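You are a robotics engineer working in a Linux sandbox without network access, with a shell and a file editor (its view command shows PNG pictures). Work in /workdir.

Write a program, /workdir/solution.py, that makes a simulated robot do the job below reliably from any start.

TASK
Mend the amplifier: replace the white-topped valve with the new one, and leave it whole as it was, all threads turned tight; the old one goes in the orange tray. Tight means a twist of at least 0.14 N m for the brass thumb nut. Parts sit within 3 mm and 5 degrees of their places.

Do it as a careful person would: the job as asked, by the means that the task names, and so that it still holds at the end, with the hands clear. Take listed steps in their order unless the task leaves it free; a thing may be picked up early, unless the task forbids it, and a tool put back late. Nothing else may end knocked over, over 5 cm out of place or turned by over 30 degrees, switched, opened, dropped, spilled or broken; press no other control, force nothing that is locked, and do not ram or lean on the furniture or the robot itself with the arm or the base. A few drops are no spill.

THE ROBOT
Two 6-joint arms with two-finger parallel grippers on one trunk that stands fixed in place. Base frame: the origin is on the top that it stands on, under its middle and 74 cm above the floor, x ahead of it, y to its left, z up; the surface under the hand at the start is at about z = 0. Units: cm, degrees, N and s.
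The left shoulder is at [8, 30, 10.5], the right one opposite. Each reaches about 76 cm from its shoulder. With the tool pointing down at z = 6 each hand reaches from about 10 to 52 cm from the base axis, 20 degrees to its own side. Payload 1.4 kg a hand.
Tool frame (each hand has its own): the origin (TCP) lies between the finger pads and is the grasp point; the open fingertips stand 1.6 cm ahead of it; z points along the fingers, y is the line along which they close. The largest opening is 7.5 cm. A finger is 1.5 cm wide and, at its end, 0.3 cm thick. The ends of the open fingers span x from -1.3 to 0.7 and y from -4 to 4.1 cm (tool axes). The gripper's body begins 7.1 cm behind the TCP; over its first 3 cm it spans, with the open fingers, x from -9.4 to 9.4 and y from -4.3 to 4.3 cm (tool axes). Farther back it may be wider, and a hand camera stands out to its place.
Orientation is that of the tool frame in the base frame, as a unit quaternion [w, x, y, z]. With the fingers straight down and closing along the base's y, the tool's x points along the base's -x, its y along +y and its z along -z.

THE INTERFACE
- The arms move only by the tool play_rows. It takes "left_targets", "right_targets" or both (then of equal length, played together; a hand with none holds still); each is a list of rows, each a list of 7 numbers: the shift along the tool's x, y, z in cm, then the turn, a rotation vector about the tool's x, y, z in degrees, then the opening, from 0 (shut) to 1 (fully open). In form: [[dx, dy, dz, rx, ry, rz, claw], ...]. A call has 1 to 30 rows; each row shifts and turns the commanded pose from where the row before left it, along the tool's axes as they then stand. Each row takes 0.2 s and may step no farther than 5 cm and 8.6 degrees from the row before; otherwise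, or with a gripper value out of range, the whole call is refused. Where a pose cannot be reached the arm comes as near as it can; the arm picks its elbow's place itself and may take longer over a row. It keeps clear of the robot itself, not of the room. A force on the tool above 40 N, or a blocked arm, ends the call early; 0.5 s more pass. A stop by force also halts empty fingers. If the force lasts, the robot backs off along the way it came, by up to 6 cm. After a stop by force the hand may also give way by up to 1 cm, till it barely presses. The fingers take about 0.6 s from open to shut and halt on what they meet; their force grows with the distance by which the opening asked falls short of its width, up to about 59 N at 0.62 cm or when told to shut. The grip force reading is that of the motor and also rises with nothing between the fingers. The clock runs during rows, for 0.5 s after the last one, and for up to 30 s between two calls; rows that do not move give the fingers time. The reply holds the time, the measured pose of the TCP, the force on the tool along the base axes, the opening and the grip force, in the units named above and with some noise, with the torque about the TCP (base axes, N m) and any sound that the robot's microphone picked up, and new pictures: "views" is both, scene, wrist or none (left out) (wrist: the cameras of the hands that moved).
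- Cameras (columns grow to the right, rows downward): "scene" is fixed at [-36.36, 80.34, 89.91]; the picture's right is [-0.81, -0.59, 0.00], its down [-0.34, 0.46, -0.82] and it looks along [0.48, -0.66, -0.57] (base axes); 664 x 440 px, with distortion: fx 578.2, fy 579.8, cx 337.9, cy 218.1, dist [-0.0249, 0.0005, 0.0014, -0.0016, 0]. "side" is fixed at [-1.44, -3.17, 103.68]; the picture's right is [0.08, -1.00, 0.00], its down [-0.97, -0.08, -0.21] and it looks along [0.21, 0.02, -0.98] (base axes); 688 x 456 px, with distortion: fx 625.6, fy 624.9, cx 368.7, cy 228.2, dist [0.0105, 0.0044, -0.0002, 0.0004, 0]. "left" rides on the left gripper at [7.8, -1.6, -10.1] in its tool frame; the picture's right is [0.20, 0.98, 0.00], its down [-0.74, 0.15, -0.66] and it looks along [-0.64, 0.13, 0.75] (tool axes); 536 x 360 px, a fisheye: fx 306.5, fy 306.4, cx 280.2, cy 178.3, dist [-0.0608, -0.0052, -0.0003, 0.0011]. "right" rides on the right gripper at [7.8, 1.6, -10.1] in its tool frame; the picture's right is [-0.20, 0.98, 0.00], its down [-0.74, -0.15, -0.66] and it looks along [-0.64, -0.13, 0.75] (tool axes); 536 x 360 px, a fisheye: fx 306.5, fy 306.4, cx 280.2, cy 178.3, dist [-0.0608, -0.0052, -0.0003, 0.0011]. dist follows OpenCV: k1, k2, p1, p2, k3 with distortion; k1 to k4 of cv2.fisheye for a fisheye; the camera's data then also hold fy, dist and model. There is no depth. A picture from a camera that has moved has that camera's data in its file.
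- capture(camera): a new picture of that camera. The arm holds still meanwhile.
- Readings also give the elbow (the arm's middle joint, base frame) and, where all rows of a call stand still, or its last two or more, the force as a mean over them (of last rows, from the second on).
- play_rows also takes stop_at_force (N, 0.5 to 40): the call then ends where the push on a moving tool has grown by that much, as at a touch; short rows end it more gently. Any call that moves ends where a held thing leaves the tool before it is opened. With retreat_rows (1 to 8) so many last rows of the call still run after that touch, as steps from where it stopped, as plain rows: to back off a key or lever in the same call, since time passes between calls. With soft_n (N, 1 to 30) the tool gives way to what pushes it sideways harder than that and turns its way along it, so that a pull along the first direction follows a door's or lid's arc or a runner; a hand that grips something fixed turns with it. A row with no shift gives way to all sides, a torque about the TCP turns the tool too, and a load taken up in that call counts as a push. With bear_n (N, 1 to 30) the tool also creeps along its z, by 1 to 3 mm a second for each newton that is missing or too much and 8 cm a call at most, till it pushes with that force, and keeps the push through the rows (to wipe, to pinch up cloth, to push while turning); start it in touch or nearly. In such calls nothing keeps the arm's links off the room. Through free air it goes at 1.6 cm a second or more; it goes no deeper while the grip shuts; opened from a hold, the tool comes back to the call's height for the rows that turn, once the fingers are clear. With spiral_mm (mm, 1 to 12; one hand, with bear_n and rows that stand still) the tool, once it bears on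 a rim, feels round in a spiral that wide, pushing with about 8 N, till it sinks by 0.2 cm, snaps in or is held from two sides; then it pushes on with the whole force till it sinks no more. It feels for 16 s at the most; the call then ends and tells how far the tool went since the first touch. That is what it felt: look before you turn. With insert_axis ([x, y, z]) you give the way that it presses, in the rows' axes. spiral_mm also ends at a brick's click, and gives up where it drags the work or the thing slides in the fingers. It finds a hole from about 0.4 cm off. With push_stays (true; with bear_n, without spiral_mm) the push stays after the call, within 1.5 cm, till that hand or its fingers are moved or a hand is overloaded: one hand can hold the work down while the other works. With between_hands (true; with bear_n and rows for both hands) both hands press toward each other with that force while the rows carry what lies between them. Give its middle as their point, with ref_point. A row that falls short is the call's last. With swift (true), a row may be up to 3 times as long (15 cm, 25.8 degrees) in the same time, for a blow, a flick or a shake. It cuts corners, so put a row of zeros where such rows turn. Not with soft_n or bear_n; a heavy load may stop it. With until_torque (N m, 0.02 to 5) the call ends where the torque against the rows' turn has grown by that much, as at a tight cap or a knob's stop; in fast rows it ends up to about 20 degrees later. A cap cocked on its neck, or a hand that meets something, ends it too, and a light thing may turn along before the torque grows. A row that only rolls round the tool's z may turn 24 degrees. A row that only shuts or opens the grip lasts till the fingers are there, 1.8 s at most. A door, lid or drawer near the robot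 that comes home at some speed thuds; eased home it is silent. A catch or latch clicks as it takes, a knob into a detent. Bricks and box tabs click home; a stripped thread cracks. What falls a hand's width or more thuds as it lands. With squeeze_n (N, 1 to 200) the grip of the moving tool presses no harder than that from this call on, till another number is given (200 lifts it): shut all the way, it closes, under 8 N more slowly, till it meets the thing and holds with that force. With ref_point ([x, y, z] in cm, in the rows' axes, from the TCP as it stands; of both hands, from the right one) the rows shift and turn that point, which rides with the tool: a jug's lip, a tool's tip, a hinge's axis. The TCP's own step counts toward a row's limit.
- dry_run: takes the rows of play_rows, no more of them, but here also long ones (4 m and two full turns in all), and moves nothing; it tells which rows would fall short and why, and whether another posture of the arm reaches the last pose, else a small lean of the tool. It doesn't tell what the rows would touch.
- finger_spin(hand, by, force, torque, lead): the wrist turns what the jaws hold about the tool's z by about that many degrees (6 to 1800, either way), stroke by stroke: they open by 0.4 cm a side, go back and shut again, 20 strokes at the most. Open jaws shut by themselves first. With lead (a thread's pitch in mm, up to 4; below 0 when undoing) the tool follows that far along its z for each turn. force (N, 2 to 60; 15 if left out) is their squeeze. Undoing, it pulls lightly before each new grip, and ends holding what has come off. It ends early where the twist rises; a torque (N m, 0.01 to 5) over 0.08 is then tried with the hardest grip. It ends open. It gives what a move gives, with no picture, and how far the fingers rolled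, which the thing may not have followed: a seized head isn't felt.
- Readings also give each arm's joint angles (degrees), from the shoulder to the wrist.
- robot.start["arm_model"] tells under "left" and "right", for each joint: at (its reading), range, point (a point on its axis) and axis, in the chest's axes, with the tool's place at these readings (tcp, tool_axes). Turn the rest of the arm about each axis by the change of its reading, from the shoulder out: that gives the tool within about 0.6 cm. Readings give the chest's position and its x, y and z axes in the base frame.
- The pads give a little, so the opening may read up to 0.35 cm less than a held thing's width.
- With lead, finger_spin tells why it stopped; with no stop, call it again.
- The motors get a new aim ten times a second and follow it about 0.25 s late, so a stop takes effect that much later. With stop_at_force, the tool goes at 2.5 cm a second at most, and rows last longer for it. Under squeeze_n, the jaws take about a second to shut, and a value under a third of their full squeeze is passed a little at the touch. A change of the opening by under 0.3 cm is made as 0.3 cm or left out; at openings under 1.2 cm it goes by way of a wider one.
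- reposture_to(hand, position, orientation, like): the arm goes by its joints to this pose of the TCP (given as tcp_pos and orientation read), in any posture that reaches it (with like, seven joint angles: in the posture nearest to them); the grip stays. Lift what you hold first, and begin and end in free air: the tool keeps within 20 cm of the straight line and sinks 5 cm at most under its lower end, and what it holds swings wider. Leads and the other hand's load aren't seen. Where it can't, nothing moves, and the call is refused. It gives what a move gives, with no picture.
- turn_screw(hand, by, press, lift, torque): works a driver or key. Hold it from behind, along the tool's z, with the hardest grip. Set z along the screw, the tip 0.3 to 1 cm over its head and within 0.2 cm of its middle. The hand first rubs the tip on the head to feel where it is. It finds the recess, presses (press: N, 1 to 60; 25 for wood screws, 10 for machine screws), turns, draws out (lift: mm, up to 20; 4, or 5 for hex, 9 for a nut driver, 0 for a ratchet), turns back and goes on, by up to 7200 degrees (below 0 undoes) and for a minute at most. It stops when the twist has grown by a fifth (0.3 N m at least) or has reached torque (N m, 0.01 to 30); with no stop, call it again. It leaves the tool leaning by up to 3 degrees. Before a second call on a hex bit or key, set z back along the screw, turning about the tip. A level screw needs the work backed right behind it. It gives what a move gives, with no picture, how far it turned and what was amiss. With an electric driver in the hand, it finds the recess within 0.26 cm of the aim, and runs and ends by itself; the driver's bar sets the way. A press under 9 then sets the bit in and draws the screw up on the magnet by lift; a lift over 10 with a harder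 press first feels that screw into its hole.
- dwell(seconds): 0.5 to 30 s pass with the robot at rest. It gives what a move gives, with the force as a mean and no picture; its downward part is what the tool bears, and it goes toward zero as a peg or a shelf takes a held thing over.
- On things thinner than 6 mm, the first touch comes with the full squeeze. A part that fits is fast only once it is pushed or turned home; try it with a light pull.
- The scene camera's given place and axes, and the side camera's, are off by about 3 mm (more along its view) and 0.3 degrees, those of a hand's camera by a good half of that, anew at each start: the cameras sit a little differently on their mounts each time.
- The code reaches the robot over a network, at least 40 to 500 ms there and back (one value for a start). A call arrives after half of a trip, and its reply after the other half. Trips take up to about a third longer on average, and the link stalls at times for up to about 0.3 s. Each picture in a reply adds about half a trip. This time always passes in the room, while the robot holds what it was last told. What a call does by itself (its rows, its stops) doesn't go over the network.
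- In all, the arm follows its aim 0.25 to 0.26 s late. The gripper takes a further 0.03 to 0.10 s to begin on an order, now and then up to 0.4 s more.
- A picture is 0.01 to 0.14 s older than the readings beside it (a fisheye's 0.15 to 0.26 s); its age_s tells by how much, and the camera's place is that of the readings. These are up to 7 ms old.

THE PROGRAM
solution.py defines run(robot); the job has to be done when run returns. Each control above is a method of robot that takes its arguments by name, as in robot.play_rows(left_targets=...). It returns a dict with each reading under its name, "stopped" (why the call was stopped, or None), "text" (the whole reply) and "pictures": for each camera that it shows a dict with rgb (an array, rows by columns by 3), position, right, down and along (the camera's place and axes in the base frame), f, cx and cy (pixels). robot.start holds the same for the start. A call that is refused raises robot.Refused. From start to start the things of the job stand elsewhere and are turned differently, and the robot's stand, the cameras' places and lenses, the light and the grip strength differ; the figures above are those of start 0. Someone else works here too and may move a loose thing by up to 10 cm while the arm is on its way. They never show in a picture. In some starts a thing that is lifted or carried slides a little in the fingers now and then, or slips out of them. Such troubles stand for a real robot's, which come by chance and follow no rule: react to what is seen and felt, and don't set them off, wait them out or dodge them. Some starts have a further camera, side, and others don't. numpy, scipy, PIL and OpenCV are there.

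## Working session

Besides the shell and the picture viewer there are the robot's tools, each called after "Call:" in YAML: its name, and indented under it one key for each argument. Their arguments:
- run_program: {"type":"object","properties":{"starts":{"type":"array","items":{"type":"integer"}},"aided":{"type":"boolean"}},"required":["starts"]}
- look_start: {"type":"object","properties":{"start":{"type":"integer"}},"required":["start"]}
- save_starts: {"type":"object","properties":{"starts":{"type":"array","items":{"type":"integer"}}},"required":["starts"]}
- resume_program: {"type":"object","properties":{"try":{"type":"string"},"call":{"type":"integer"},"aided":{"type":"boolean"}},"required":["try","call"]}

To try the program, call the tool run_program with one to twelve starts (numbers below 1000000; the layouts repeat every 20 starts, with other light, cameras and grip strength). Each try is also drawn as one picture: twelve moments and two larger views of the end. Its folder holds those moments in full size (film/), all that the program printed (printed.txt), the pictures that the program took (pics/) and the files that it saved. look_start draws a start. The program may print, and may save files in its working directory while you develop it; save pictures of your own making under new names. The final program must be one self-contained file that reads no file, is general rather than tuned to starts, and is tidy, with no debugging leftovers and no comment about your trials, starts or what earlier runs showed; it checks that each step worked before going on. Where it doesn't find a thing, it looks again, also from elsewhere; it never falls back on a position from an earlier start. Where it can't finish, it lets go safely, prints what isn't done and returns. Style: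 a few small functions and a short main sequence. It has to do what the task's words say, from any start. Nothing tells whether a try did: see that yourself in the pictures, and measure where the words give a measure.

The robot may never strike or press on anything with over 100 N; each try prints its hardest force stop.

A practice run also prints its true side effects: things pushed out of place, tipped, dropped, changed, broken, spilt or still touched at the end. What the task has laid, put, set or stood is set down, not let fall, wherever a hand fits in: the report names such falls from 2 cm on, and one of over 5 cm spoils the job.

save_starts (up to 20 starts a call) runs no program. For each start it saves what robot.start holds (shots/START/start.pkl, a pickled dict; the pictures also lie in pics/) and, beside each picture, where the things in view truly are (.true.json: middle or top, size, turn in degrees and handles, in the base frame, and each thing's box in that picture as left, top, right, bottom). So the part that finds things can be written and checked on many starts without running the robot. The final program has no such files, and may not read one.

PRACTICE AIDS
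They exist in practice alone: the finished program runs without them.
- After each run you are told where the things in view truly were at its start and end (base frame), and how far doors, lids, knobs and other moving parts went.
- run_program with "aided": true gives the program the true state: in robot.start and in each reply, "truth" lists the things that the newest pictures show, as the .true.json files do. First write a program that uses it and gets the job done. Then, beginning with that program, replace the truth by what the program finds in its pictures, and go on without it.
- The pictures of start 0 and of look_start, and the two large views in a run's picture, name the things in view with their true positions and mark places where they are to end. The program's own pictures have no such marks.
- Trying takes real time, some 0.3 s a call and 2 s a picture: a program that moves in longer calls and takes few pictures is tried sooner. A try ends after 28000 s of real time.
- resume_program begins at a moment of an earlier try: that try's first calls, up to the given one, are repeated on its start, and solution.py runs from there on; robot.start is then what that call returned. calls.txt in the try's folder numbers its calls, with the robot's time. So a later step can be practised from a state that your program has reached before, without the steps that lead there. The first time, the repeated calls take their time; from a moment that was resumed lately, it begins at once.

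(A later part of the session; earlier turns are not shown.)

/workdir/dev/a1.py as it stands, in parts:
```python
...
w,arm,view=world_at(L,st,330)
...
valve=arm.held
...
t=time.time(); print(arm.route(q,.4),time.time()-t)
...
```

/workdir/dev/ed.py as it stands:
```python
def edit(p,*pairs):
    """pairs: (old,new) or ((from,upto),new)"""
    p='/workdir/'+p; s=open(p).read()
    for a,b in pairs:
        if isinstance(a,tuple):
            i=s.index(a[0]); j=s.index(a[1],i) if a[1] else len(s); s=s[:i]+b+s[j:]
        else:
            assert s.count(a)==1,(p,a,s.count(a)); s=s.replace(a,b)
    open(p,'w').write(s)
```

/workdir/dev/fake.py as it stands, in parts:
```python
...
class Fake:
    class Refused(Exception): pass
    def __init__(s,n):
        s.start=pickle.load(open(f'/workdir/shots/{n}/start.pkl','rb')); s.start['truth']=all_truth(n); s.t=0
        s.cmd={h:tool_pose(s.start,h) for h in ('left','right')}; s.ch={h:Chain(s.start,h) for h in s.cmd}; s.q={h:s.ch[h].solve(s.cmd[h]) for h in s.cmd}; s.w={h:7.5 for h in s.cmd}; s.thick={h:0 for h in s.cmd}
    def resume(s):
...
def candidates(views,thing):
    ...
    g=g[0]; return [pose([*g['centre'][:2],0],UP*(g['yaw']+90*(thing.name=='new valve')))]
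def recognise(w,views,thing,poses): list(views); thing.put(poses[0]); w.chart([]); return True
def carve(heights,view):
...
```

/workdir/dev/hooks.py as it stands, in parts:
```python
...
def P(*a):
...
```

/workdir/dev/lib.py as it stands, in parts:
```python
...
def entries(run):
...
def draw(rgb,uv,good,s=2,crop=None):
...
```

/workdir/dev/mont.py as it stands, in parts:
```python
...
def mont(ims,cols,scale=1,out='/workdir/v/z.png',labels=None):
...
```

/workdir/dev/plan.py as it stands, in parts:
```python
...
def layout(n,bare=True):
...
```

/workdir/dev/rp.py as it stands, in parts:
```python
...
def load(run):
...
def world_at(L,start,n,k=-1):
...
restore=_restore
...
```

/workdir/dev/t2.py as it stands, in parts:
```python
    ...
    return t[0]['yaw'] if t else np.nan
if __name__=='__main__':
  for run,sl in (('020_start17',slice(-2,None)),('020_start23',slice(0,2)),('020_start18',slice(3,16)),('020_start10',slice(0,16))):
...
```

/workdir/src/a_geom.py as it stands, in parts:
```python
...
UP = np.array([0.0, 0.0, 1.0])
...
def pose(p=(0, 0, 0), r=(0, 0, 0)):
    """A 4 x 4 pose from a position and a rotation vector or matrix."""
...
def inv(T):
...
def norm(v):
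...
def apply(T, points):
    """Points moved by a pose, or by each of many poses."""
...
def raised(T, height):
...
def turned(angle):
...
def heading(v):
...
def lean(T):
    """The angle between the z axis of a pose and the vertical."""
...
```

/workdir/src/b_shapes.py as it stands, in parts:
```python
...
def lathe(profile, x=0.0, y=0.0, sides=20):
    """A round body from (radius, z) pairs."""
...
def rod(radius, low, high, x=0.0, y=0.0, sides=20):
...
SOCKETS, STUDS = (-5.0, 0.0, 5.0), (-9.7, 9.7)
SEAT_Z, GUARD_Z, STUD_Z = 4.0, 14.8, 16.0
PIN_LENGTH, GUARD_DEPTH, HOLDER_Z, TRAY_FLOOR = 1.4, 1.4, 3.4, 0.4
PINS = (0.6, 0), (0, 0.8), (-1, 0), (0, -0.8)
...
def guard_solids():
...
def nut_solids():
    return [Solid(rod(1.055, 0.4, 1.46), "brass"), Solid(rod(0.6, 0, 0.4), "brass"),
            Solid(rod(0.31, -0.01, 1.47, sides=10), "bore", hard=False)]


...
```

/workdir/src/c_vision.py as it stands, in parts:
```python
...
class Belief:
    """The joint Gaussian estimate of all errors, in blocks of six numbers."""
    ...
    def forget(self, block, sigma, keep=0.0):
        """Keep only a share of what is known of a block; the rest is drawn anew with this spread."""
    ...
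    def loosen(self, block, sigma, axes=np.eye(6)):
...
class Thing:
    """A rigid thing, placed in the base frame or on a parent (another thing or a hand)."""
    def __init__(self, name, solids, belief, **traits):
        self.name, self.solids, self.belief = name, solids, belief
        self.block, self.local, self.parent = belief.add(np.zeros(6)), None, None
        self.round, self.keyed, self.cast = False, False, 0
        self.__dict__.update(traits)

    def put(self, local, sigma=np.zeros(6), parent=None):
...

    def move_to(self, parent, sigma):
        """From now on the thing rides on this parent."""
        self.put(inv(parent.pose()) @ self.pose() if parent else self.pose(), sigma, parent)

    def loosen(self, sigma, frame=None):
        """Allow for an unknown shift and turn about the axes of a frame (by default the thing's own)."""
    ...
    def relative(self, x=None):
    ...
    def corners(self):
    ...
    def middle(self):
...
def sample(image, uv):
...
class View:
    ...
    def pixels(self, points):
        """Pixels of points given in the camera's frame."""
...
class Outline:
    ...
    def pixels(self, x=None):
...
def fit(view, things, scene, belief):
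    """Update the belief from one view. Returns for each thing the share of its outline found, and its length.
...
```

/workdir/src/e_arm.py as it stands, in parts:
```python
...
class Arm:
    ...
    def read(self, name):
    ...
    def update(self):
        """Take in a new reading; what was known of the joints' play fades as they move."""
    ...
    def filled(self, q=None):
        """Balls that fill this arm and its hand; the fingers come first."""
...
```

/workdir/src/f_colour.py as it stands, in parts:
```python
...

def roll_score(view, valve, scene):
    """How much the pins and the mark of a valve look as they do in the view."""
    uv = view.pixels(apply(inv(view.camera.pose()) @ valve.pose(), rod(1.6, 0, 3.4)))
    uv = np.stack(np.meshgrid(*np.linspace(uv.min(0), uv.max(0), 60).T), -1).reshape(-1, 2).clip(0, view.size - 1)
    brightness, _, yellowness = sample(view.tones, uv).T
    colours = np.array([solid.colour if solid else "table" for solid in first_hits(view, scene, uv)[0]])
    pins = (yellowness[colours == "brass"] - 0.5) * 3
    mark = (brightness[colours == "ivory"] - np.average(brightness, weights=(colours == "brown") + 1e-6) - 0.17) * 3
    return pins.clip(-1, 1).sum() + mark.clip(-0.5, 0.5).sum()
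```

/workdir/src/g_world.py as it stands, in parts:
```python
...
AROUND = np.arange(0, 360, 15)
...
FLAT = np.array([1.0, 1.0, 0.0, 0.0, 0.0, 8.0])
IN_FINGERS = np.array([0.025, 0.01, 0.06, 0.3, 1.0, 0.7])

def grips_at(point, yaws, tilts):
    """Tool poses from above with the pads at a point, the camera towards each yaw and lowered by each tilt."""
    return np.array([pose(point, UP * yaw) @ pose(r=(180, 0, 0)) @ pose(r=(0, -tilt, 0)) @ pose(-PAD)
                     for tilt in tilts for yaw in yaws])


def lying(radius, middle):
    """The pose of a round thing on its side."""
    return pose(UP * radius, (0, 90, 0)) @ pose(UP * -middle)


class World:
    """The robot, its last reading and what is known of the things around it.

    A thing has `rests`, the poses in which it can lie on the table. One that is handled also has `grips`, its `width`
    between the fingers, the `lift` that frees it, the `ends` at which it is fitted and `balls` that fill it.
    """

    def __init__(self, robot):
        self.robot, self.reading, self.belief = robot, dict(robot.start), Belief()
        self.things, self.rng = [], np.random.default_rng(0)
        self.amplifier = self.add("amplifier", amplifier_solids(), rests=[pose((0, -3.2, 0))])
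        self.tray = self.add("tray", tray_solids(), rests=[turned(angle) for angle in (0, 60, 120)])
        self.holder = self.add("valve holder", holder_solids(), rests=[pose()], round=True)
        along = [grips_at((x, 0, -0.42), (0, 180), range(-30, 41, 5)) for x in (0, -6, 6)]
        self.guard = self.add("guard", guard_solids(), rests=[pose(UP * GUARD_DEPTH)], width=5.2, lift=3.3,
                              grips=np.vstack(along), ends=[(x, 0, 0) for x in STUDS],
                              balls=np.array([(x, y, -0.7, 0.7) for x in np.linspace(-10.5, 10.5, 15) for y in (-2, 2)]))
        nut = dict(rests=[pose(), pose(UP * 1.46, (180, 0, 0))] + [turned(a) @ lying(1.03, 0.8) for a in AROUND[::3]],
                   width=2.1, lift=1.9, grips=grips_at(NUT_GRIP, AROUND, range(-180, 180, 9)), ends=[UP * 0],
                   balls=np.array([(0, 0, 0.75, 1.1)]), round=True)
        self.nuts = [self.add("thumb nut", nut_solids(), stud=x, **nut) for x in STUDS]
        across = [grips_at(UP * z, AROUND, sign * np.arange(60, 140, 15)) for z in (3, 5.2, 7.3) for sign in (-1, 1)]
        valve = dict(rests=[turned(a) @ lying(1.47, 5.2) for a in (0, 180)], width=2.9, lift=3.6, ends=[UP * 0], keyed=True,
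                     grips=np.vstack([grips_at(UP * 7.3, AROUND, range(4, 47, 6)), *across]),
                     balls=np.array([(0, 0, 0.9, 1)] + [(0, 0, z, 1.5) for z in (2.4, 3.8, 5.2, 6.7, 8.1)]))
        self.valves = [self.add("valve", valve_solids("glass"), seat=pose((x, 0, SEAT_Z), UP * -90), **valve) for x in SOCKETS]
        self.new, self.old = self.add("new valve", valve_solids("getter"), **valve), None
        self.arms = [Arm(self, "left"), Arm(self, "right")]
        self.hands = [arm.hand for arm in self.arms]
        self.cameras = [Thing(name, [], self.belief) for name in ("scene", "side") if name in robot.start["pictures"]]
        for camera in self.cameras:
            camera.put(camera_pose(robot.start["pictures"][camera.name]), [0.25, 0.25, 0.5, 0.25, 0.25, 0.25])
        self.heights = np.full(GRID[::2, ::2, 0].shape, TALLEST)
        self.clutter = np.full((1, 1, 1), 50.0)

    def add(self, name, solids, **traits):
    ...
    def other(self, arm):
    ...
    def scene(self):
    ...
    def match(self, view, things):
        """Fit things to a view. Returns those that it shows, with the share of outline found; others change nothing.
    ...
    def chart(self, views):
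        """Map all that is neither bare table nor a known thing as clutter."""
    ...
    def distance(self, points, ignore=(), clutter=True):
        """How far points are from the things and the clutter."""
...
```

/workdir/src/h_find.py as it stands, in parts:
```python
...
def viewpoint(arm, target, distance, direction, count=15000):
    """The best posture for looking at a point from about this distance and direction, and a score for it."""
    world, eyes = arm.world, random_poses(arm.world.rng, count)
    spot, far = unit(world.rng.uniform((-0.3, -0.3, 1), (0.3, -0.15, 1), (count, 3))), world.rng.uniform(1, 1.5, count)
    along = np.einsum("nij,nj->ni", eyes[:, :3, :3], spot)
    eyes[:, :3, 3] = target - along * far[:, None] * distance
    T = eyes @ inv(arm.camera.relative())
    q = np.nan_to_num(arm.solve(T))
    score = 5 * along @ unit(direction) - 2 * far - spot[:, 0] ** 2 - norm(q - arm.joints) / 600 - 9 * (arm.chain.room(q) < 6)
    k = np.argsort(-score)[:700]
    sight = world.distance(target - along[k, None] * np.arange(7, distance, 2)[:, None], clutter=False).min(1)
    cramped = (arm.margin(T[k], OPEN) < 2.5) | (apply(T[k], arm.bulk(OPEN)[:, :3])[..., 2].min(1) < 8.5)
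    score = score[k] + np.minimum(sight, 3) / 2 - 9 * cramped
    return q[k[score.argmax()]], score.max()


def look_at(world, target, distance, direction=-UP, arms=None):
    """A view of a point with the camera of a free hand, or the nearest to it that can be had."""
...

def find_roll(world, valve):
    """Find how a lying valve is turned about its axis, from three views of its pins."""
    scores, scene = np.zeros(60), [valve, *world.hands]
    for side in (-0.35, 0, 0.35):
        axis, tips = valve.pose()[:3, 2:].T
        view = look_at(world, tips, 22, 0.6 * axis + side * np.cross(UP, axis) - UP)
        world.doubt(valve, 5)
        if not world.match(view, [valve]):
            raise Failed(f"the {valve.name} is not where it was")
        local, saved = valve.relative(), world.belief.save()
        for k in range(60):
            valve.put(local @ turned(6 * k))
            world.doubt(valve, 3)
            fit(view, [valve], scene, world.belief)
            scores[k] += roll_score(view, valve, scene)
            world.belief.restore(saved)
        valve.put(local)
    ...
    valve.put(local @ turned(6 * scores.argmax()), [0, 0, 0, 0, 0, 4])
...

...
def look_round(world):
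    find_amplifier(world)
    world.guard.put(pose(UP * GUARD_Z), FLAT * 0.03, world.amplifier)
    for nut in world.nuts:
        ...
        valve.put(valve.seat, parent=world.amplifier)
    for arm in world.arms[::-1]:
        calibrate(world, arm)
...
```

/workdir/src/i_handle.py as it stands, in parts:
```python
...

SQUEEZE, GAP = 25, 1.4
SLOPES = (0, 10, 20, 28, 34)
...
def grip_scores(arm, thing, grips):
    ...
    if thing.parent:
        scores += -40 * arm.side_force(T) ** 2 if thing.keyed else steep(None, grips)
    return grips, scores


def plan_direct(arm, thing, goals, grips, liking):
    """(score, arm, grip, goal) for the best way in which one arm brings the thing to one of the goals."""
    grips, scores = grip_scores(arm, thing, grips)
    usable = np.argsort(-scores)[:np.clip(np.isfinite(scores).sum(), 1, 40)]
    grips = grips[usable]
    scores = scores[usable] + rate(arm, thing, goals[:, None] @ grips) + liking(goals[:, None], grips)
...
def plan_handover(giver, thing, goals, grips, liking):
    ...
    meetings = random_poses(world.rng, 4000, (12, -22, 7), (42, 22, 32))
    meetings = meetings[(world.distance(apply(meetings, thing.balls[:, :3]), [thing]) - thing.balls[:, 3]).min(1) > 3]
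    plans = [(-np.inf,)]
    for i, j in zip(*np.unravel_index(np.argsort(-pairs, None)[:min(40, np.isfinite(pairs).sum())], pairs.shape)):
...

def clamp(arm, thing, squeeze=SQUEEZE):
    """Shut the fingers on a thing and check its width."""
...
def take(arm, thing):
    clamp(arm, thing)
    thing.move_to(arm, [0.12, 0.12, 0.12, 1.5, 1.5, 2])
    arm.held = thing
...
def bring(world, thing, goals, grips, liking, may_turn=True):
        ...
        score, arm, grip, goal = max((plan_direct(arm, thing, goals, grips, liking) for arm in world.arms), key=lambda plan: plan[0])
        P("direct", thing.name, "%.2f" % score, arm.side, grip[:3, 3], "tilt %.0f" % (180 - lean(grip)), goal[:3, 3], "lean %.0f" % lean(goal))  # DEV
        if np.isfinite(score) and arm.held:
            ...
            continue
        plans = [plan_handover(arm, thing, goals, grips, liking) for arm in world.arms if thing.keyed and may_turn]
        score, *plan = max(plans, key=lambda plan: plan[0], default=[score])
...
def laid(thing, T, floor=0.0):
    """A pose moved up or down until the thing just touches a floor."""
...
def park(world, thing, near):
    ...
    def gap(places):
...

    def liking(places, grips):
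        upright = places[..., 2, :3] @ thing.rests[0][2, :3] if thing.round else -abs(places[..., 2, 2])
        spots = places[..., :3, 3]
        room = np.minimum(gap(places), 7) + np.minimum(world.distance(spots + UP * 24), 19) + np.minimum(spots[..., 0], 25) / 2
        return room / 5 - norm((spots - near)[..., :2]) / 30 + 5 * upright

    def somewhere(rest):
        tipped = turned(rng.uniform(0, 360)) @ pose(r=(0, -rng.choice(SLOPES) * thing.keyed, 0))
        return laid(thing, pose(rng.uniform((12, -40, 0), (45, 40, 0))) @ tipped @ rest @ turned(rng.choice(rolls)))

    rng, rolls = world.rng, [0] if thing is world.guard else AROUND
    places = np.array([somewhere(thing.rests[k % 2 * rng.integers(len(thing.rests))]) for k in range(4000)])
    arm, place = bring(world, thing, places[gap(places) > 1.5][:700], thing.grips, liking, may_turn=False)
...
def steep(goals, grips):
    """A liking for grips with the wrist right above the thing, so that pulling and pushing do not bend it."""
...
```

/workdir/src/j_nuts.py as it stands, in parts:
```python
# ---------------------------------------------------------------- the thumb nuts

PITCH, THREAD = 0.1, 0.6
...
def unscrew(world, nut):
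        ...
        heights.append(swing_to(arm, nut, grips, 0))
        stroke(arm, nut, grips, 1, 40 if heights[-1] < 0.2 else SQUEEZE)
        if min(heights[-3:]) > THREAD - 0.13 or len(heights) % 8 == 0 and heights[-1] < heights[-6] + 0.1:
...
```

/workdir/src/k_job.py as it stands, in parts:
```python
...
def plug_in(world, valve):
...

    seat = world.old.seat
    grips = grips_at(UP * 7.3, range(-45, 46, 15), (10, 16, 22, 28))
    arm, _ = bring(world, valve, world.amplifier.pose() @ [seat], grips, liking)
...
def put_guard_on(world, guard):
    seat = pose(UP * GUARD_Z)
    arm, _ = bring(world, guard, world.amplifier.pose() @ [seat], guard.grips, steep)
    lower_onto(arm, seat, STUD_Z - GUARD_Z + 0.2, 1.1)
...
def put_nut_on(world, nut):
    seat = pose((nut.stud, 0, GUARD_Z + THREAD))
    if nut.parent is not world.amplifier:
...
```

```bash
cd /workdir/dev; sed -n 1,88p ../src/a_geom.py | grep -v '^$' | head -75; grep -n "recognise(\|identify(" ../src/*.py | cut -c1-170
```

```text
"""Replace the white-topped valve of the amplifier.
Every thing has a model of convex solids. Its outline is fitted to the pictures by a Kalman filter that also
learns how far the arms and the cameras are from their readings. Units: cm, degrees, N.
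"""
import contextlib
import functools
import itertools
import cv2
import numpy as np
from scipy import ndimage
from scipy.spatial import ConvexHull
from scipy.spatial.transform import Rotation
UP = np.array([0.0, 0.0, 1.0])
class Failed(Exception):
    """A step did not work."""
# ---------------------------------------------------------------- geometry
def pose(p=(0, 0, 0), r=(0, 0, 0)):
    """A 4 x 4 pose from a position and a rotation vector or matrix."""
    T = np.eye(4)
    T[:3, :3] = r if np.ndim(r) == 2 else cv2.Rodrigues(np.radians(np.asarray(r, float)))[0]
    T[:3, 3] = p
    return T
def random_poses(rng, count, low=0, high=0):
    """Poses turned any way, with positions between two corners."""
    T = np.tile(np.eye(4), (count, 1, 1))
    T[:, :3, :3], T[:, :3, 3] = Rotation.random(count, rng).as_matrix(), rng.uniform(low, high, (count, 3))
    return T
def inv(T):
    return np.linalg.inv(T)
def norm(v):
    return np.linalg.norm(v, axis=-1)
def unit(v):
    return np.asarray(v, float) / (norm(v)[..., None] + 1e-12)
def rotvec(T):
    return Rotation.from_matrix(T[..., :3, :3]).as_rotvec(degrees=True)
def apply(T, points):
    """Points moved by a pose, or by each of many poses."""
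    return np.asarray(points, float) @ np.swapaxes(T[..., :3, :3], -1, -2) + (T[:3, 3] if T.ndim == 2 else T[..., None, :3, 3])
def raised(T, height):
    return pose(UP * height) @ T
def turned(angle):
    return pose(r=UP * angle)
def heading(v):
    return np.degrees(np.arctan2(v[1], v[0]))
def lean(T):
    """The angle between the z axis of a pose and the vertical."""
    return np.degrees(np.arccos(np.clip(T[2, 2], -1, 1)))
def angle_about(axis, a, b):
    return np.degrees(np.arctan2(np.cross(a, b) @ axis, np.sum(a * b, -1) - (a @ axis) * (b @ axis)))
def between(A, B, step=0.5, turn=3.0):
    """Poses on the straight way from A (left out) to B."""
    shift, spin = B[:3, 3] - A[:3, 3], rotvec(inv(A) @ B)
    n = int(np.ceil(max(1, norm(shift) / step, norm(spin) / turn)))
    return np.array([pose(shift * k / n) @ A @ pose(r=spin * k / n) for k in range(1, n + 1)])
../src/h_find.py:51:def recognise(world, views, thing, poses):
../src/h_find.py:76:def identify(world, thing, views):
../src/h_find.py:84:        if any(recognise(world, look, thing, place @ thing.rests) for look in looks):
../src/h_find.py:119:        if identify(world, thing, views):
../src/h_find.py:153:        if identify(world, world.amplifier, survey(world, [])):
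../src/h_find.py:179:    identify(world, world.holder, views)
../src/h_find.py:181:        if not identify(world, thing, views):
../src/i_handle.py:209:    if thing.keyed or not recognise(world, [world.view(arm.camera)], thing, [place]):
```

```bash
cd /workdir/dev; python3 - <<'E'
from ed import *
edit('src/a_geom.py',('import contextlib\n','import contextlib\nimport copy\n'))
edit('src/c_vision.py',
('''    def move_to(self''','''    def twin(self, belief):
        """A copy in another belief, which stays where this thing now is."""
        return Thing(self.name, self.solids, belief, round=self.round, local=self.pose())

    def move_to(self'''))
edit('src/g_world.py',
('IN_FINGERS =','ASKEW = np.array([1.0, 1.0, 1.0, 8.0, 8.0, 8.0])\nIN_FINGERS ='),
("rests=[pose(UP * GUARD_DEPTH)], width=5.2, lift=3.3,","rests=[pose(UP * GUARD_DEPTH), pose(r=(180, 0, 0))], width=5.2, lift=3.3, seat=pose(UP * GUARD_Z),"),
("stud=x, **nut","seat=pose((x, 0, GUARD_Z)), **nut"),
("the `ends` at which it is fitted and","its `seat` on the amplifier, the `ends` at which it is fitted and"))
edit('src/c_vision.py',("self.round, self.keyed, self.cast = False, False, 0","self.round, self.keyed, self.cast, self.seat = False, False, 0, None"))
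edit('src/h_find.py',
(('def recognise(','def find_roll'),'''def try_pose(thing, stills, T, doubt):
    """Fit a thing from a rough pose to views, each with its scene. Returns a score, the pose and the doubt."""
    for much in (1.3, 0.5, 0.3):
        thing.put(T)
        thing.loosen(doubt * much, pose(thing.middle()))
        for view, _ in stills:
            view.camera.put(view.eye, [0.1, 0.1, 0.1, 0.3, 0.3, 0.3])
        shares, lengths = np.transpose([fit(view, [thing], [thing, *scene], thing.belief)[0] for view, scene in stills])
        T = thing.pose()
    return shares @ lengths / np.sum(lengths + 10) - 0.06 * doubt[2], T, doubt


def recognise(world, views, thing, poses):
    """Put the thing at the best fitting of some rough poses; one that may have fallen can also lie askew.

    The views are taken one by one. Returns whether they bear it out.
    """
    thing.put(poses[0])
    twin, stills, trials = thing.twin(Belief()), [], [(0, T, FLAT) for T in poses]
    if thing.seat is not None:
        trials += [(0, raised(T, 1) @ pose(r=tilt), ASKEW) for T in poses[:2] for tilt in itertools.product((-20, 0, 20), (-6, 6), [0])]
    thing.local = None
    for view in views:
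        stills.append((copy.copy(view), [other.twin(Belief()) for other in world.scene() if other is not thing]))
        stills[-1][0].camera = view.camera.twin(twin.belief)
        trials = [try_pose(twin, stills, T, doubt) for _, T, doubt in trials]
        score, T, doubt = max(trials, key=lambda trial: trial[0])
        P("recognise", thing.name, np.array([t[0] for t in trials]), T[:3, 3], "lean %.0f" % lean(T))  # DEV
        if score < (0.36 if thing is world.amplifier else 0.45):
            return False
        thing.put(T)
    thing.loosen(doubt * 0.3, pose(thing.middle()))
    world.match(view, [thing])
    world.chart([view])
    return True


def identify(world, thing, views):
    """Take a close look at the likely places of a thing until it is found, from all sides if it may have fallen."""
    places, directions = [place @ thing.rests for place in candidates(views, thing)], [-UP]
    if thing.seat is not None:
        places.append([world.amplifier.pose() @ raised(thing.seat, THREAD)])
        directions = [turned(yaw)[:3, 0] * 0.8 - UP for yaw in (0, 120, 240)]
    for poses in places:
        close = (look_at(world, apply(poses[0], thing.corners().mean(0)), 19 + norm(np.ptp(thing.corners(), axis=0)) / 2, way) for way in directions)
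        looks = [[view] for view in views] if thing is world.amplifier else [close]
        if any(recognise(world, look, thing, poses) for look in looks):
            return True
    thing.local = None
    return False


'''),
(('    world.guard.put(pose(UP * GUARD_Z)','    for arm in world.arms[::-1]'),'''    for part in (world.guard, *world.nuts, *world.valves):
        part.put(part.seat, FLAT * 0.025 * (not part.keyed), world.amplifier)
'''))
edit('src/k_job.py',
("    seat = pose((nut.stud, 0, GUARD_Z + THREAD))","    seat = raised(nut.seat, THREAD)"),
("    seat = pose(UP * GUARD_Z)\n","    seat = guard.seat\n"),
("    seat = world.old.seat\n","    seat = valve.seat = world.old.seat\n"))
E
cat > rec.py <<'E'
"""rec.py run thingindex x,y,yaw looks... : replays recognise on logged looks"""
from rp import *
import time,rp,lib
def replay(run,k,xyz,ns,L=None,st=None):
    if L is None: L,st=load(run)
    w,_,_=world_at(L,st,ns[0]); t=w.things[k]
    if k==9: t.seat=np.eye(4)
    def views():
        for n in ns:
            m=n
            while 'fits' not in L[m]: m-=1
            keep=t.local; restore(w,L[m]['fits'][-1]['state'])
            for i in range(m+1,n+1):
                w.reading.update(L[i]['reply'])
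                for a in w.arms: a.update()
            t.local,t.parent=keep,None; w.belief.forget(t.block,np.zeros(6))
            name,p=list(L[n]['reply']['pictures'].items())[0]
            yield w.view([a.camera for a in w.arms if a.side==name][0],p)
    World.note=lambda w,v,th,sh,ln:print('  match',sh,ln); lib.P=print
    poses=pose((*xyz[:2],0),UP*xyz[2])@t.rests if xyz else [w.amplifier.pose()@raised(t.seat,THREAD)]
    t0=time.time(); ok=recognise(w,views(),t,poses); print(ok,'%.0f s'%(time.time()-t0),ok and (t.middle(),'lean %.0f'%lean(t.pose())))
    return w,t
if __name__=='__main__': replay(sys.argv[1],int(sys.argv[2]),eval(sys.argv[3]),list(map(int,sys.argv[4:])))
E
for s in 22:1113:1200 27:434:520 25:625:700 21:312:360; do IFS=: read a b c <<<$s; python3 - <<E
from lib import *
L={e['n']:e for e in entries('021_start$a')}
print($a,[(n,*np.round(list(L[n]['reply']['pictures'].values())[0]['position']).astype(int).tolist()) for n in range($b,$c) if L[n]['control']=='capture' and L[n]['args']['camera'] in ('left','right')][:16])
E
done
```

```text
22 [(1125, 33, -27, 31), (1127, 33, -24, 32), (1131, 30, -28, 32), (1133, 18, -34, 20), (1135, 32, -41, 23), (1137, 31, -22, 21), (1139, 20, -27, 13), (1142, 21, -28, 10), (1152, 30, -22, 32), (1154, 26, -26, 31), (1156, 20, -28, 13), (1159, 20, -28, 10), (1169, 26, -19, 32), (1171, 25, -21, 30), (1173, 26, -27, 30), (1175, 20, -27, 13)]
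27 [(446, 33, -26, 32), (448, 26, -30, 33), (450, 18, -27, 13), (461, 27, -30, 36), (463, 19, -38, 29), (465, 28, -38, 29), (468, 40, 35, 31), (471, 40, 44, 31), (474, 29, -39, 33), (476, 34, -19, 32), (479, 17, -14, 39), (482, 33, -29, 30), (484, 18, -27, 13), (496, 31, -31, 32), (498, 32, -29, 30), (500, 18, -27, 13)]
25 [(637, 29, -27, 33), (639, 24, -30, 19), (641, 45, -35, 25), (644, 47, -14, 21), (647, 41, -38, 13), (650, 41, -38, 11), (660, 44, -22, 33), (662, 27, -21, 19), (664, 43, -38, 22), (666, 42, -15, 21), (668, 24, -22, 28), (670, 28, -36, 31), (672, 42, -36, 33), (674, 45, -28, 33), (676, 33, -16, 33), (678, 34, -9, 26)]
21 [(324, 10, -7, 31), (327, -3, -12, 20), (331, 23, -14, 22), (333, 18, -9, 21), (336, -1, -10, 28), (338, -2, -11, 31), (341, 16, -12, 33), (344, 31, -16, 29), (347, 22, -10, 29), (349, 6, -1, 25), (359, 1, -15, 32)]
```

```bash
cd /workdir/dev; (python3 rec.py 021_start22 3 30.5,-25.5,20 1133 1135 1127; python3 rec.py 021_start27 3 27,-30.5,0 463 476 448; python3 rec.py 021_start27 3 27,-30.5,0 465 479 474) > /tmp/o1 2>&1 & (python3 rec.py 021_start25 5 40.5,-27,0 639 641 644; python3 rec.py 021_start25 5 40.5,-27,0 662 664 666; python3 rec.py 021_start22 5 30.5,-31.5,0 1133 1135 1137;  python3 rec.py 021_start21 5 12.5,-23.5,0 327 331 333) > /tmp/o2 2>&1; wait; cat /tmp/o1 /tmp/o2 | sed 's/recognise //; s/ 0\./ ./g; s/thumb nut//' | cut -c1-170
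```

```text
guard [0.5  .89 .7  .7  .7  .7  .71 .7  .8  .43 .84 .84 .83 .81] [ 30.39 -25.06  -0.  ] lean 180
guard [0.38 .66 .63 .63 .63 .63 .63 .63 .67 .62 .43 .43 .53 .5 ] [ 30.05 -25.19  -0.  ] lean 165
guard [0.47 .71 .67 .67 .67 .67 .67 .67 .62 .61 .54 .61 .62 .55] [ 30.26 -24.92   .  ] lean 180
  match [0.98] [122.]
True 37 s (array([ 30.45, -24.98,   .7 ]), 'lean 180')
guard [0.25 .45 .87 .87 .87 .87 .29 .28 .67 .74 .39 .36 .34 .29] [ 28.01 -29.99   3.03] lean 23
guard [0.28 .36 .88 .88 .88 .88 .19 .25 .69 .68 .47 .5  .35 .42] [ 28.03 -29.87   3.05] lean 23
guard [0.38 .4  .84 .84 .84 .84 .19 .36 .71 .71 .54 .4  .54 .4 ] [ 28.04 -29.88   3.05] lean 23
  match [0.86] [345.]
True 41 s (array([ 28.08, -30.16,   2.41]), 'lean 23')
guard [0.25 .59 .83 .65 .31 .33 .29 .38 .45 .65 .37 .36 .31 .36] [ 28.02 -29.9    3.03] lean 23
guard [0.31 .41 .87 .87 .28 .27 .24 .27 .71 .72 .54 .53 .28 .59] [ 28.04 -29.85   3.06] lean 23
guard [0.29 .46 .86 .86 .32 .32 .43 .31 .71 .71 .53 .63 .44 .53] [ 28.04 -29.87   3.06] lean 23
  match [0.93] [320.]
True 30 s (array([ 28.1 , -30.17,   2.4 ]), 'lean 23')
 [0.63 .64 .59 .54 .42 .44 .56 .49 .45 .56 .59 .56 .5  .54 .5  .5  .53 .52 .58 .61 .48 .46] [ 40.52 -27.34   1.46] lean 180
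 [0.53 .58 .45 .38 .36 .38 .43 .42 .42 .48 .51 .51 .51 .47 .46 .49 .51 .5  .5  .52 .47 .48] [ 40.48 -27.32   1.46] lean 180
 [0.53 .51 .42 .35 .39 .37 .44 .47 .42 .45 .5  .51 .5  .49 .48 .5  .52 .51 .47 .48 .5  .51] [ 40.42 -27.46  -0.  ] lean 0
  match [0.73] [30.]
True 26 s (array([ 40.45, -27.54,   .73]), 'lean 0')
 [0.56 .62 .52 .43 .38 .39 .49 .52 .51 .43 .35 .42 .29 .43 .39 .39 .47 .39 .41 .45 .41 .39] [ 40.55 -27.29   1.46] lean 180
 [0.4  .56 .4  .33 .32 .31 .34 .37 .35 .31 .47 .45 .43 .49 .38 .37 .35 .34 .45 .43 .4  .38] [ 40.37 -27.3    1.46] lean 180
 [0.44 .55 .37 .37 .37 .34 .26 .37 .37 .31 .44 .5  .46 .5  .44 .48 .37 .43 .49 .43 .42 .41] [ 40.45 -27.35   1.46] lean 180
  match [0.91] [32.]
True 17 s (array([ 40.55, -27.42,   .73]), 'lean 180')
 [0.64 .56 .47 .37 .34 .4  .5  .49 .31 .3  .36 .51 .47 .47 .44 .59 .47 .38 .45 .57 .45 .49] [ 30.62 -31.62  -0.  ] lean 0
 [0.54 .56 .34 .37 .38 .37 .4  .45 .32 .32 .46 .42 .49 .49 .45 .56 .44 .47 .5  .51 .47 .48] [ 30.49 -31.5    .06] lean 12
 [0.53 .5  .3  .31 .35 .39 .32 .38 .31 .34 .42 .47 .43 .49 .45 .47 .4  .48 .45 .46 .46 .46] [ 30.52 -31.66   .  ] lean 0
  match [0.7] [27.]
True 19 s (array([ 30.45, -31.65,   .73]), 'lean 0')
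 [0.38 .38 .54 .32 .4  .53 .63 .28 .42 .47 .29 .35 .33 .37 .35 .38 .3  .26 .32 .35 .35 .38] [ 14.04 -24.64   1.03] lean 90
 [0.37 .21 .59 .29 .29 .35 .55 .38 .42 .3  .36 .35 .35 .34 .34 .37 .34 .33 .33 .35 .41 .45] [ 11.82 -24.67   1.03] lean 90
 [0.38 .16 .57 .3  .24 .36 .41 .34 .37 .35 .32 .42 .36 .32 .32 .34 .32 .35 .35 .37 .38 .34] [ 11.77 -24.73   1.03] lean 90
  match [0.71] [31.]
True 18 s (array([ 12.41, -24.76,   1.03]), 'lean 90')
```

```bash
cd /workdir/dev; python3 - <<'E'
from ed import *
edit('src/h_find.py',
('''    return shares @ lengths / np.sum(lengths + 10) - 0.06 * doubt[2], T, doubt''','''    sunk = apply(T, thing.corners())[:, 2].min() < -0.7
    return shares @ lengths / np.sum(lengths + 10) - 0.06 * doubt[2] - sunk, T, doubt'''),
('def recognise(world, views, thing, poses):','def recognise(world, views, thing, poses, askew=False):'),
('''rough poses; one that may have fallen can also lie askew.''','''rough poses, which it may also be lying askew of.'''),
('''    if thing.seat is not None:
        trials +=''','''    if askew:
        trials +='''),
('''        places.append([world.amplifier.pose() @ raised(thing.seat, THREAD)])''','''        places.append(world.amplifier.pose() @ [thing.seat, raised(thing.seat, THREAD)])'''),
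('recognise(world, look, thing, poses) for','recognise(world, look, thing, poses, thing.seat is not None and not thing.round) for'))
E
sed -i 's/ok=recognise(w,views(),t,poses)/ok=recognise(w,views(),t,poses,not t.round)/' rec.py
cat > a5.py <<'E'
from rec import *
keep=[]; _t=lib.try_pose
def tp(thing,stills,T,doubt):
    r=_t(thing,stills,T,doubt)
    if len(stills)==3 and abs(T[2,2])>.9:
        for v,_ in stills:
            o,m,t=v.last; uv=o.pixels(); c=uv.mean(0).astype(int)
            keep.append(draw(np.uint8(v.rgb),uv,(abs(m)<1)&(t>.2),4.5,(c[0]-22,c[1]-22,c[0]+22,c[1]+22)))
    return r
lib.try_pose=tp
import io,contextlib
with contextlib.redirect_stdout(io.StringIO()):
    replay('021_start25',5,(40.5,-27,0),[639,641,644]); replay('021_start25',5,(40.5,-27,0),[662,664,666]); replay('021_start22',5,(30.5,-31.5,0),[1133,1135,1137])
mont(keep,6)
E
python3 a5.py
```

```text
(no output)
```

View /workdir/v/z.png

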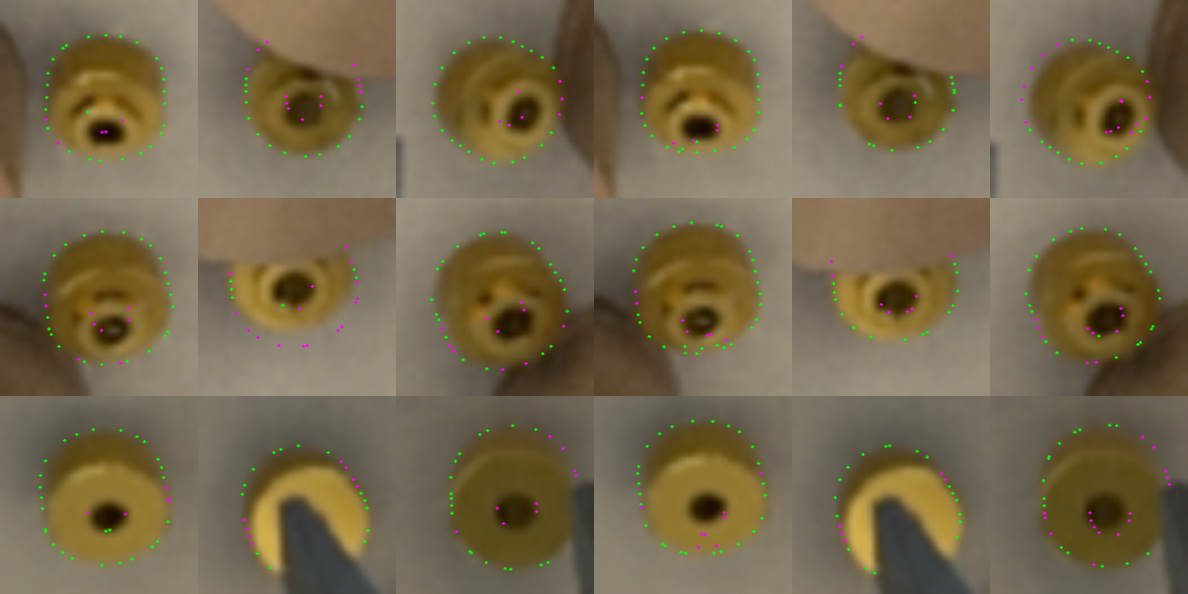

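```bash
cd /workdir/dev; python3 - <<'E'
from ed import *
edit('src/f_colour.py',('def roll_score(','''def bore_score(view, nut):
    """How nearly (0 to 1) the darkest spot on a nut lies at the nearer end of its bore."""
    C = inv(view.camera.pose()) @ nut.pose()
    end = NUT_HEIGHT * (inv(C)[2, 3] > 0)
    brightness = sample(view.tones, view.pixels(apply(C, lathe([(0, end), (0.3, end), (0.7, NUT_HEIGHT / 2)]))))[:, 0]
    return max(0, np.median(brightness) - brightness[0]) / (np.median(brightness) - brightness.min() + 0.01)


def roll_score('''))
edit('src/b_shapes.py',("PIN_LENGTH, GUARD_DEPTH, HOLDER_Z, TRAY_FLOOR = 1.4, 1.4, 3.4, 0.4","PIN_LENGTH, GUARD_DEPTH, NUT_HEIGHT, HOLDER_Z, TRAY_FLOOR = 1.4, 1.4, 1.46, 3.4, 0.4"),
("rod(1.055, 0.4, 1.46)","rod(1.055, 0.4, NUT_HEIGHT)"),("-0.01, 1.47,","-0.01, NUT_HEIGHT + 0.01,"))
edit('src/g_world.py',("pose(UP * 1.46, ","pose(UP * NUT_HEIGHT, "))
edit('src/h_find.py',('''    return shares @ lengths / np.sum(lengths + 10) - 0.06 * doubt[2] - sunk''','''    bore = np.mean([bore_score(view, thing) - 0.3 for view, _ in stills]) if thing.name == "thumb nut" else 0
    return shares @ lengths / np.sum(lengths + 10) + 0.25 * bore - 0.06 * doubt[2] - sunk'''))
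E
(python3 rec.py 021_start25 5 40.5,-27,0 639 641 644; python3 rec.py 021_start25 5 40.5,-27,0 662 664 666) > /tmp/o1 2>&1 & ( python3 rec.py 021_start22 5 30.5,-31.5,0 1133 1135 1137;  python3 rec.py 021_start21 5 12.5,-23.5,0 327 331 333) > /tmp/o2 2>&1; wait; cat /tmp/o1 /tmp/o2 | sed 's/recognise //; s/ 0\./ ./g; s/thumb nut//' | cut -c1-170; grep -B1 "#1135 look" ../runs/021_start22/log.txt | head -3|cut -c1-100;  grep "viewpoint" ../runs/021_start22/log.txt | grep "30.5 -31.5" | head -4; python3 - <<'E'
from rp import *
L,st=load('021_start22'); w,arm,v=world_at(L,st,1135)
print(arm.read('gripper_width'))
c=apply(inv(v.eye),[[30.5,-31.6,.8]])[0]; print(c/c[2])
for s in (-1,1):
    c=apply(inv(arm.camera.relative()),[[.55,s*3.75,1.57]])[0]; print(c/c[2])
E
```

```text
 [0.56 .81 .57 .65 .35 .37 .49 .41 .38 .48] [ 40.52 -27.34   1.46] lean 180
 [0.52 .7  .41 .39 .29 .31 .35 .35 .34 .5 ] [ 40.48 -27.32   1.46] lean 180
 [0.52 .65 .37 .34 .32 .29 .36 .42 .35 .45] [ 40.46 -27.43   1.46] lean 180
  match [0.71] [34.]
True 6 s (array([ 40.4 , -27.68,   .73]), 'lean 180')
 [0.5  .55 .49 .36 .3  .32 .41 .45 .44 .36] [ 40.55 -27.29   1.46] lean 180
 [0.43 .6  .33 .25 .24 .24 .27 .29 .28 .24] [ 40.37 -27.3    1.46] lean 180
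 [0.51 .62 .3  .29 .29 .26 .19 .3  .3  .23] [ 40.45 -27.35   1.46] lean 180
  match [0.91] [32.]
True 7 s (array([ 40.55, -27.42,   .73]), 'lean 180')
 [0.81 .61 .39 .33 .27 .32 .42 .41 .24 .23] [ 30.62 -31.62  -0.  ] lean 0
 [0.62 .6  .27 .3  .39 .3  .32 .37 .24 .25] [ 30.57 -31.66   .  ] lean 0
 [0.62 .56 .23 .24 .29 .32 .24 .31 .23 .26] [ 30.52 -31.66   .  ] lean 0
  match [0.7] [27.]
True 7 s (array([ 30.45, -31.65,   .73]), 'lean 0')
 [0.3  .31 .69 .25 .32 .55 .56 .2  .35 .42] [ 12.17 -24.78   1.03] lean 90
 [0.29 .13 .67 .23 .22 .32 .48 .31 .34 .23] [ 11.82 -24.67   1.03] lean 90
 [0.3  .08 .63 .23 .18 .3  .33 .27 .29 .32] [ 11.77 -24.73   1.03] lean 90
  match [0.71] [31.]
True 7 s (array([ 12.41, -24.76,   1.03]), 'lean 90')
recognise thumb nut [0.6  0.54 0.32 0.39 0.39 0.39 0.36 0.4  0.34 0.38]
  #1135 look ri nut 0.68/22
  viewpoint right [ 30.5 -31.5   0. ] 3.9
  viewpoint right [ 30.5 -31.5   0. ] 3.6
  viewpoint right [ 30.5 -31.5   0. ] 3.6
7.49
[ 0.28 -0.18  1.  ]
[-0.27 -0.1   1.  ]
[ 0.25 -0.19  1.  ]
```

```bash
cd /workdir/dev; python3 - <<'E'
from ed import *
edit('src/h_find.py',('uniform((-0.3, -0.3, 1), (0.3, -0.15, 1)','uniform((-0.17, -0.33, 1), (0.17, -0.17, 1)'),(' - spot[:, 0] ** 2',''))
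edit('src/g_world.py',
(('        along = [grips_at','        self.nuts = ['),'''        along = np.vstack([grips_at((x, 0, abs(tilt) / 100 - 0.7), (0, 180), [tilt]) for x in (0, -6, 6) for tilt in range(-30, 31, 5)])
        self.guard = self.add("guard", guard_solids(), rests=[pose(UP * GUARD_DEPTH), upside_down(0)], seat=pose(UP * GUARD_Z),
                              width=5.2, squeeze=50, lift=3.3, ends=[(x, 0, 0) for x in STUDS],
                              grips=np.vstack([along, upside_down(-GUARD_DEPTH) @ along]),
                              balls=np.array([(x, y, -0.7, 0.7) for x in np.linspace(-10.5, 10.5, 15) for y in (-2, 2)]))
        nut = dict(rests=[pose(), upside_down(NUT_HEIGHT)] + [turned(a) @ lying(1.03, 0.8) for a in AROUND[::3]],
                   width=2.1, squeeze=25, lift=1.9, ends=[UP * 0], round=True,
                   grips=np.vstack([grips_at(UP * z, AROUND, range(-180, 180, 9)) for z in (0.35, 0.95, 1.15)]),
                   balls=np.array([(0, 0, 0.75, 1.1)]))
'''),
("width=2.9, lift=3.6, ends","width=2.9, squeeze=25, lift=3.6, ends"),
('def lying(','''def upside_down(height):
    return pose(UP * height, (180, 0, 0))


def lying('''),
("pose(point, UP * yaw) @ pose(r=(180, 0, 0))","pose(point, UP * yaw) @ upside_down(0)"),
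(("    A thing has `rests`",'    """\n\n    def __init__'),'''    A thing has `rests`, the poses in which it can lie on the table. One that is handled also has a `seat` on the amplifier,
    the `ends` at which it is fitted, `grips`, its `width` between the fingers, their `squeeze`, the `lift` that frees it
    and `balls` that fill it.
'''))
edit('src/i_handle.py',
('SQUEEZE, GAP = 25, 1.4','GAP = 1.4'),('def clamp(arm, thing, squeeze=SQUEEZE):','def clamp(arm, thing, squeeze):'),('    clamp(arm, thing)\n','    clamp(arm, thing, thing.squeeze)\n'),
('''else steep(None, grips)
''','''else steep(None, grips)
    else:
        sight = np.linspace((T @ arm.camera.relative())[:, :3, 3], T[:, :3, 3] + T[:, :3, 2], 12)
        scores += 5 * np.minimum(arm.world.distance(sight, [thing], clutter=False).min(0) - 0.5, 0)
'''),
('''    meetings = meetings[(world.distance(apply(meetings, thing.balls[:, :3]), [thing]) - thing.balls[:, 3]).min(1) > 3]
''','''    filled = apply(meetings, thing.balls[:, :3])
    meetings = meetings[(np.minimum(world.distance(filled, [thing]), filled[..., 2]) - thing.balls[:, 3]).min(1) > 3]
'''),
('if thing.keyed and may_turn]','if may_turn and not thing.round]'),
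(('    def liking(places, grips):','    rng, rolls'),'''    def liking(places, grips):
        spots, up = places[..., :3, 3], places[..., 2, 2]
        room = np.minimum(gap(places), 7) + np.minimum(world.distance(spots + UP * 24), 19) + np.minimum(spots[..., 0], 25) / 2
        settled = -abs(up) if thing.keyed else up - abs(up) * norm(places[..., :2, 2])
        return room / 5 - norm((spots - near)[..., :2]) / 30 + 5 * settled

    def somewhere(rest):
        tipped = turned(rng.uniform(0, 360)) @ pose(r=(0, -rng.choice(slopes), 0))
        return laid(thing, pose(rng.uniform((12, -40, 0), (45, 40, 0))) @ tipped @ rest @ turned(rng.choice(rolls)))

'''),
('''    rng, rolls = world.rng, [0] if thing is world.guard else AROUND
''','''    rng = world.rng
    slopes, rolls = ([0], [0]) if thing is world.guard else (SLOPES if thing.keyed else SLOPES[:3], AROUND)
'''),
('    if thing.keyed or not recognise','    if place[2, 2] < 0.999 or not recognise'))
edit('src/j_nuts.py',('else SQUEEZE)','else nut.squeeze)'))
E
python3 build.py; cat plan.py; sed -i 's/def recognise(w,views,thing,poses):/def recognise(w,views,thing,poses,askew=0):/' fake.py
```

```text
"""plan-only worlds from the truth: from plan import *; w=layout(n)"""
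import sys
_a=sys.argv; sys.argv=['x','plan']
_n=__name__; __name__='x'; exec(open('/workdir/dev/fake.py').read()); __name__=_n; sys.argv=_a
def layout(n,bare=True):
    global TRUTH
    r=Fake(n); TRUTH=r.start['truth']; w=World(r)
    for t in (w.amplifier,w.tray,w.holder,w.new): t.put(candidates(0,t)[0]@t.rests[0])
    w.new.put(w.new.relative()@turned(100))
    for v in w.valves: v.put(v.seat,parent=w.amplifier)
    if not bare:
        w.guard.put(pose(UP*GUARD_Z),parent=w.amplifier)
        for nut in w.nuts: nut.put(pose((nut.stud,0,GUARD_Z)),parent=w.amplifier)
    w.old=w.valves[1]; w.chart([0])
    for a in w.arms: r.q[a.side]=REST.copy(); r.cmd[a.side]=a.command=a.chain.tool(REST)
    w.call('dwell',seconds=1)
    return w
```

```bash
cd /workdir/dev; cat > a6.py <<'E'
import plan
from plan import *
def loc(w,t):
    T=t.pose(); up=T[2,2]; rest=t.rests[0 if up>.7 else 1 if up<-.7 else 2]
    t.put(pose(t.middle()*[1,1,0],UP*heading(T[:3,2]))@rest)
plan.locate=loc
def PP(*a):
    if a[0] in('direct','handover'): print('   ',*[('%.1f'%x if isinstance(x,float) else x) for x in a if not isinstance(x,np.ndarray)])
plan.P=PP
for n in map(int,sys.argv[1:]):
    w=layout(n); w.new.local=None; t0=time.time()
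    w.guard.put(pose((30,-24,0),UP*20*n)@w.guard.rests[1]); w.holder.local=None
    try: put_guard_on(w,w.guard); print(n,'guard ok',time.time()-t0)
    except Failed as e: print(n,e); continue
    nut=w.nuts[1]; nut.put(pose((32,-24,0))@nut.rests[1])
    try: put_nut_on(w,nut); print(n,'nut ok',time.time()-t0)
    except Failed as e: print(n,e)
E
timeout 500 python3 a6.py 2 7 2>&1 | cut -c1-170 | head -50
```

```text
    direct guard -inf left tilt 30 lean 0
    handover -2.8 ('right', 'tilt 170 cam -0.2', array([22.7 ,  6.01, 27.73]), array([-0.06,  0.98,  0.18]), 'tilt 15 yaw 180')
    direct guard -inf left tilt 170 lean 0
    handover -1.4 ('right', 'tilt 170 cam -0.2', array([33.83,  9.26, 27.75]), array([-0.17,  0.95,  0.27]), 'tilt 15 yaw 180')
    direct guard -0.35 left tilt 15 lean 0
2 guard ok 2.9829657077789307
    direct thumb nut -inf left tilt 9 lean 0
    handover -inf []
    direct thumb nut 0.76 right tilt 180 lean 180
    direct thumb nut 1.50 right tilt 180 lean 180
    direct thumb nut -inf left tilt 9 lean 0
    handover -inf []
    direct thumb nut 1.58 left tilt 153 lean 104
    direct thumb nut 3.65 left tilt 153 lean 104
    direct thumb nut -inf left tilt 9 lean 0
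    handover -inf []
    direct thumb nut 7.70 right tilt 54 lean 10
    direct thumb nut 10.37 right tilt 54 lean 10
    direct thumb nut -2.38 right tilt 13 lean 0
    direct thumb nut -0.84 right tilt 13 lean 0
2 nut ok 6.803659677505493
    direct guard -inf left tilt 30 lean 0
    handover -2.8 ('right', 'tilt 150 cam -0.5', array([ 34.74, -11.95,  24.89]), array([0.37, 0.87, 0.31]), 'tilt 20 yaw 180')
    direct guard -inf left tilt 150 lean 0
    handover -1.4 ('right', 'tilt 150 cam -0.5', array([41.31,  1.51, 23.32]), array([-0.16,  0.97,  0.18]), 'tilt 20 yaw 180')
    direct guard -0.82 left tilt 20 lean 0
7 guard ok 3.1379895210266113
    direct thumb nut -inf left tilt 9 lean 0
    handover -inf []
    direct thumb nut 0.94 right tilt 180 lean 180
    direct thumb nut 1.81 right tilt 180 lean 180
    direct thumb nut -inf left tilt 9 lean 0
    handover -inf []
    direct thumb nut 1.23 right tilt 180 lean 180
    direct thumb nut 1.98 right tilt 180 lean 180
    direct thumb nut -inf left tilt 9 lean 0
    handover -inf []
    direct thumb nut 1.11 right tilt 180 lean 180
    direct thumb nut 1.84 right tilt 180 lean 180
    direct thumb nut -inf left tilt 9 lean 0
    handover -inf []
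    direct thumb nut 1.12 right tilt 180 lean 180
    direct thumb nut 1.83 right tilt 180 lean 180
    direct thumb nut -inf left tilt 9 lean 0
    handover -inf []
    direct thumb nut 2.67 left tilt 135 lean 97
    direct thumb nut 5.31 left tilt 135 lean 97
    direct thumb nut -inf left tilt 9 lean 0
    handover -inf []
    direct thumb nut 8.71 right tilt 45 lean 10
```

```bash
cd /workdir/dev; python3 - <<'E'
from ed import *
edit('src/i_handle.py',
('''    usable = np.argsort(-scores)[:np.clip(np.isfinite(scores).sum(), 1, 40)]
''','''    ranked = np.argsort(-scores)[:max(1, np.isfinite(scores).sum())]
    usable = np.r_[ranked[:30], ranked[30::len(ranked) // 50 + 1]]
'''),('+ 5 * settled','+ 7 * settled'))
E
python3 build.py; (timeout 500 python3 a6.py 2 7 > /tmp/o1 2>&1 &  timeout 500 python3 a6.py 4 9 > /tmp/o2 2>&1; wait); cat /tmp/o1 /tmp/o2 | grep -v "inf\|handover" | cut -c1-170 | sed 's/    direct//; s/thumb nut//' | tr '\n' ';' | cut -c1-2500
```

```text
 guard -0.35 left tilt 15 lean 0;2 guard ok 3.7150137424468994;  -1.24 right tilt 180 lean 180;  -0.50 right tilt 180 lean 180;  0.62 left tilt 153 lean 104;  2.69 left tilt 153 lean 104;  9.33 right tilt 54 lean 10;  12.00 right tilt 54 lean 10;  -2.38 right tilt 13 lean 0;  -0.84 right tilt 13 lean 0;2 nut ok 9.293272733688354; guard -0.82 left tilt 20 lean 0;7 guard ok 3.7300312519073486;  1.42 right tilt 144 lean 100;  3.55 right tilt 144 lean 97;  9.33 right tilt 63 lean 20;  11.25 right tilt 63 lean 20;  -2.26 right tilt 9 lean 0;  -0.86 right tilt 9 lean 0;7 nut ok 8.496612787246704; guard -0.35 left tilt 15 lean 0;4 guard ok 4.57124924659729;  -1.12 right tilt 180 lean 180;  -0.49 right tilt 180 lean 180;  0.58 right tilt 135 lean 97;  2.90 right tilt 135 lean 97;  6.49 left tilt 54 lean 20;  8.57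 left tilt 54 lean 20;  -2.51 right tilt 13 lean 0;  -0.84 right tilt 13 lean 0;4 nut ok 9.431755065917969; guard -0.40 left tilt 10 lean 0;9 guard ok 4.763099670410156;  1.91 left tilt 135 lean 97;  3.80 left tilt 135 lean 97;  3.95 left tilt 81 lean 83;  5.64 left tilt 81 lean 83;  9.72 right tilt 45 lean 10;  12.17 right tilt 45 lean 10;  -2.29 right tilt 9 lean 0;  -0.89 right tilt 9 lean 0;9 nut ok 10.245473146438599;
```

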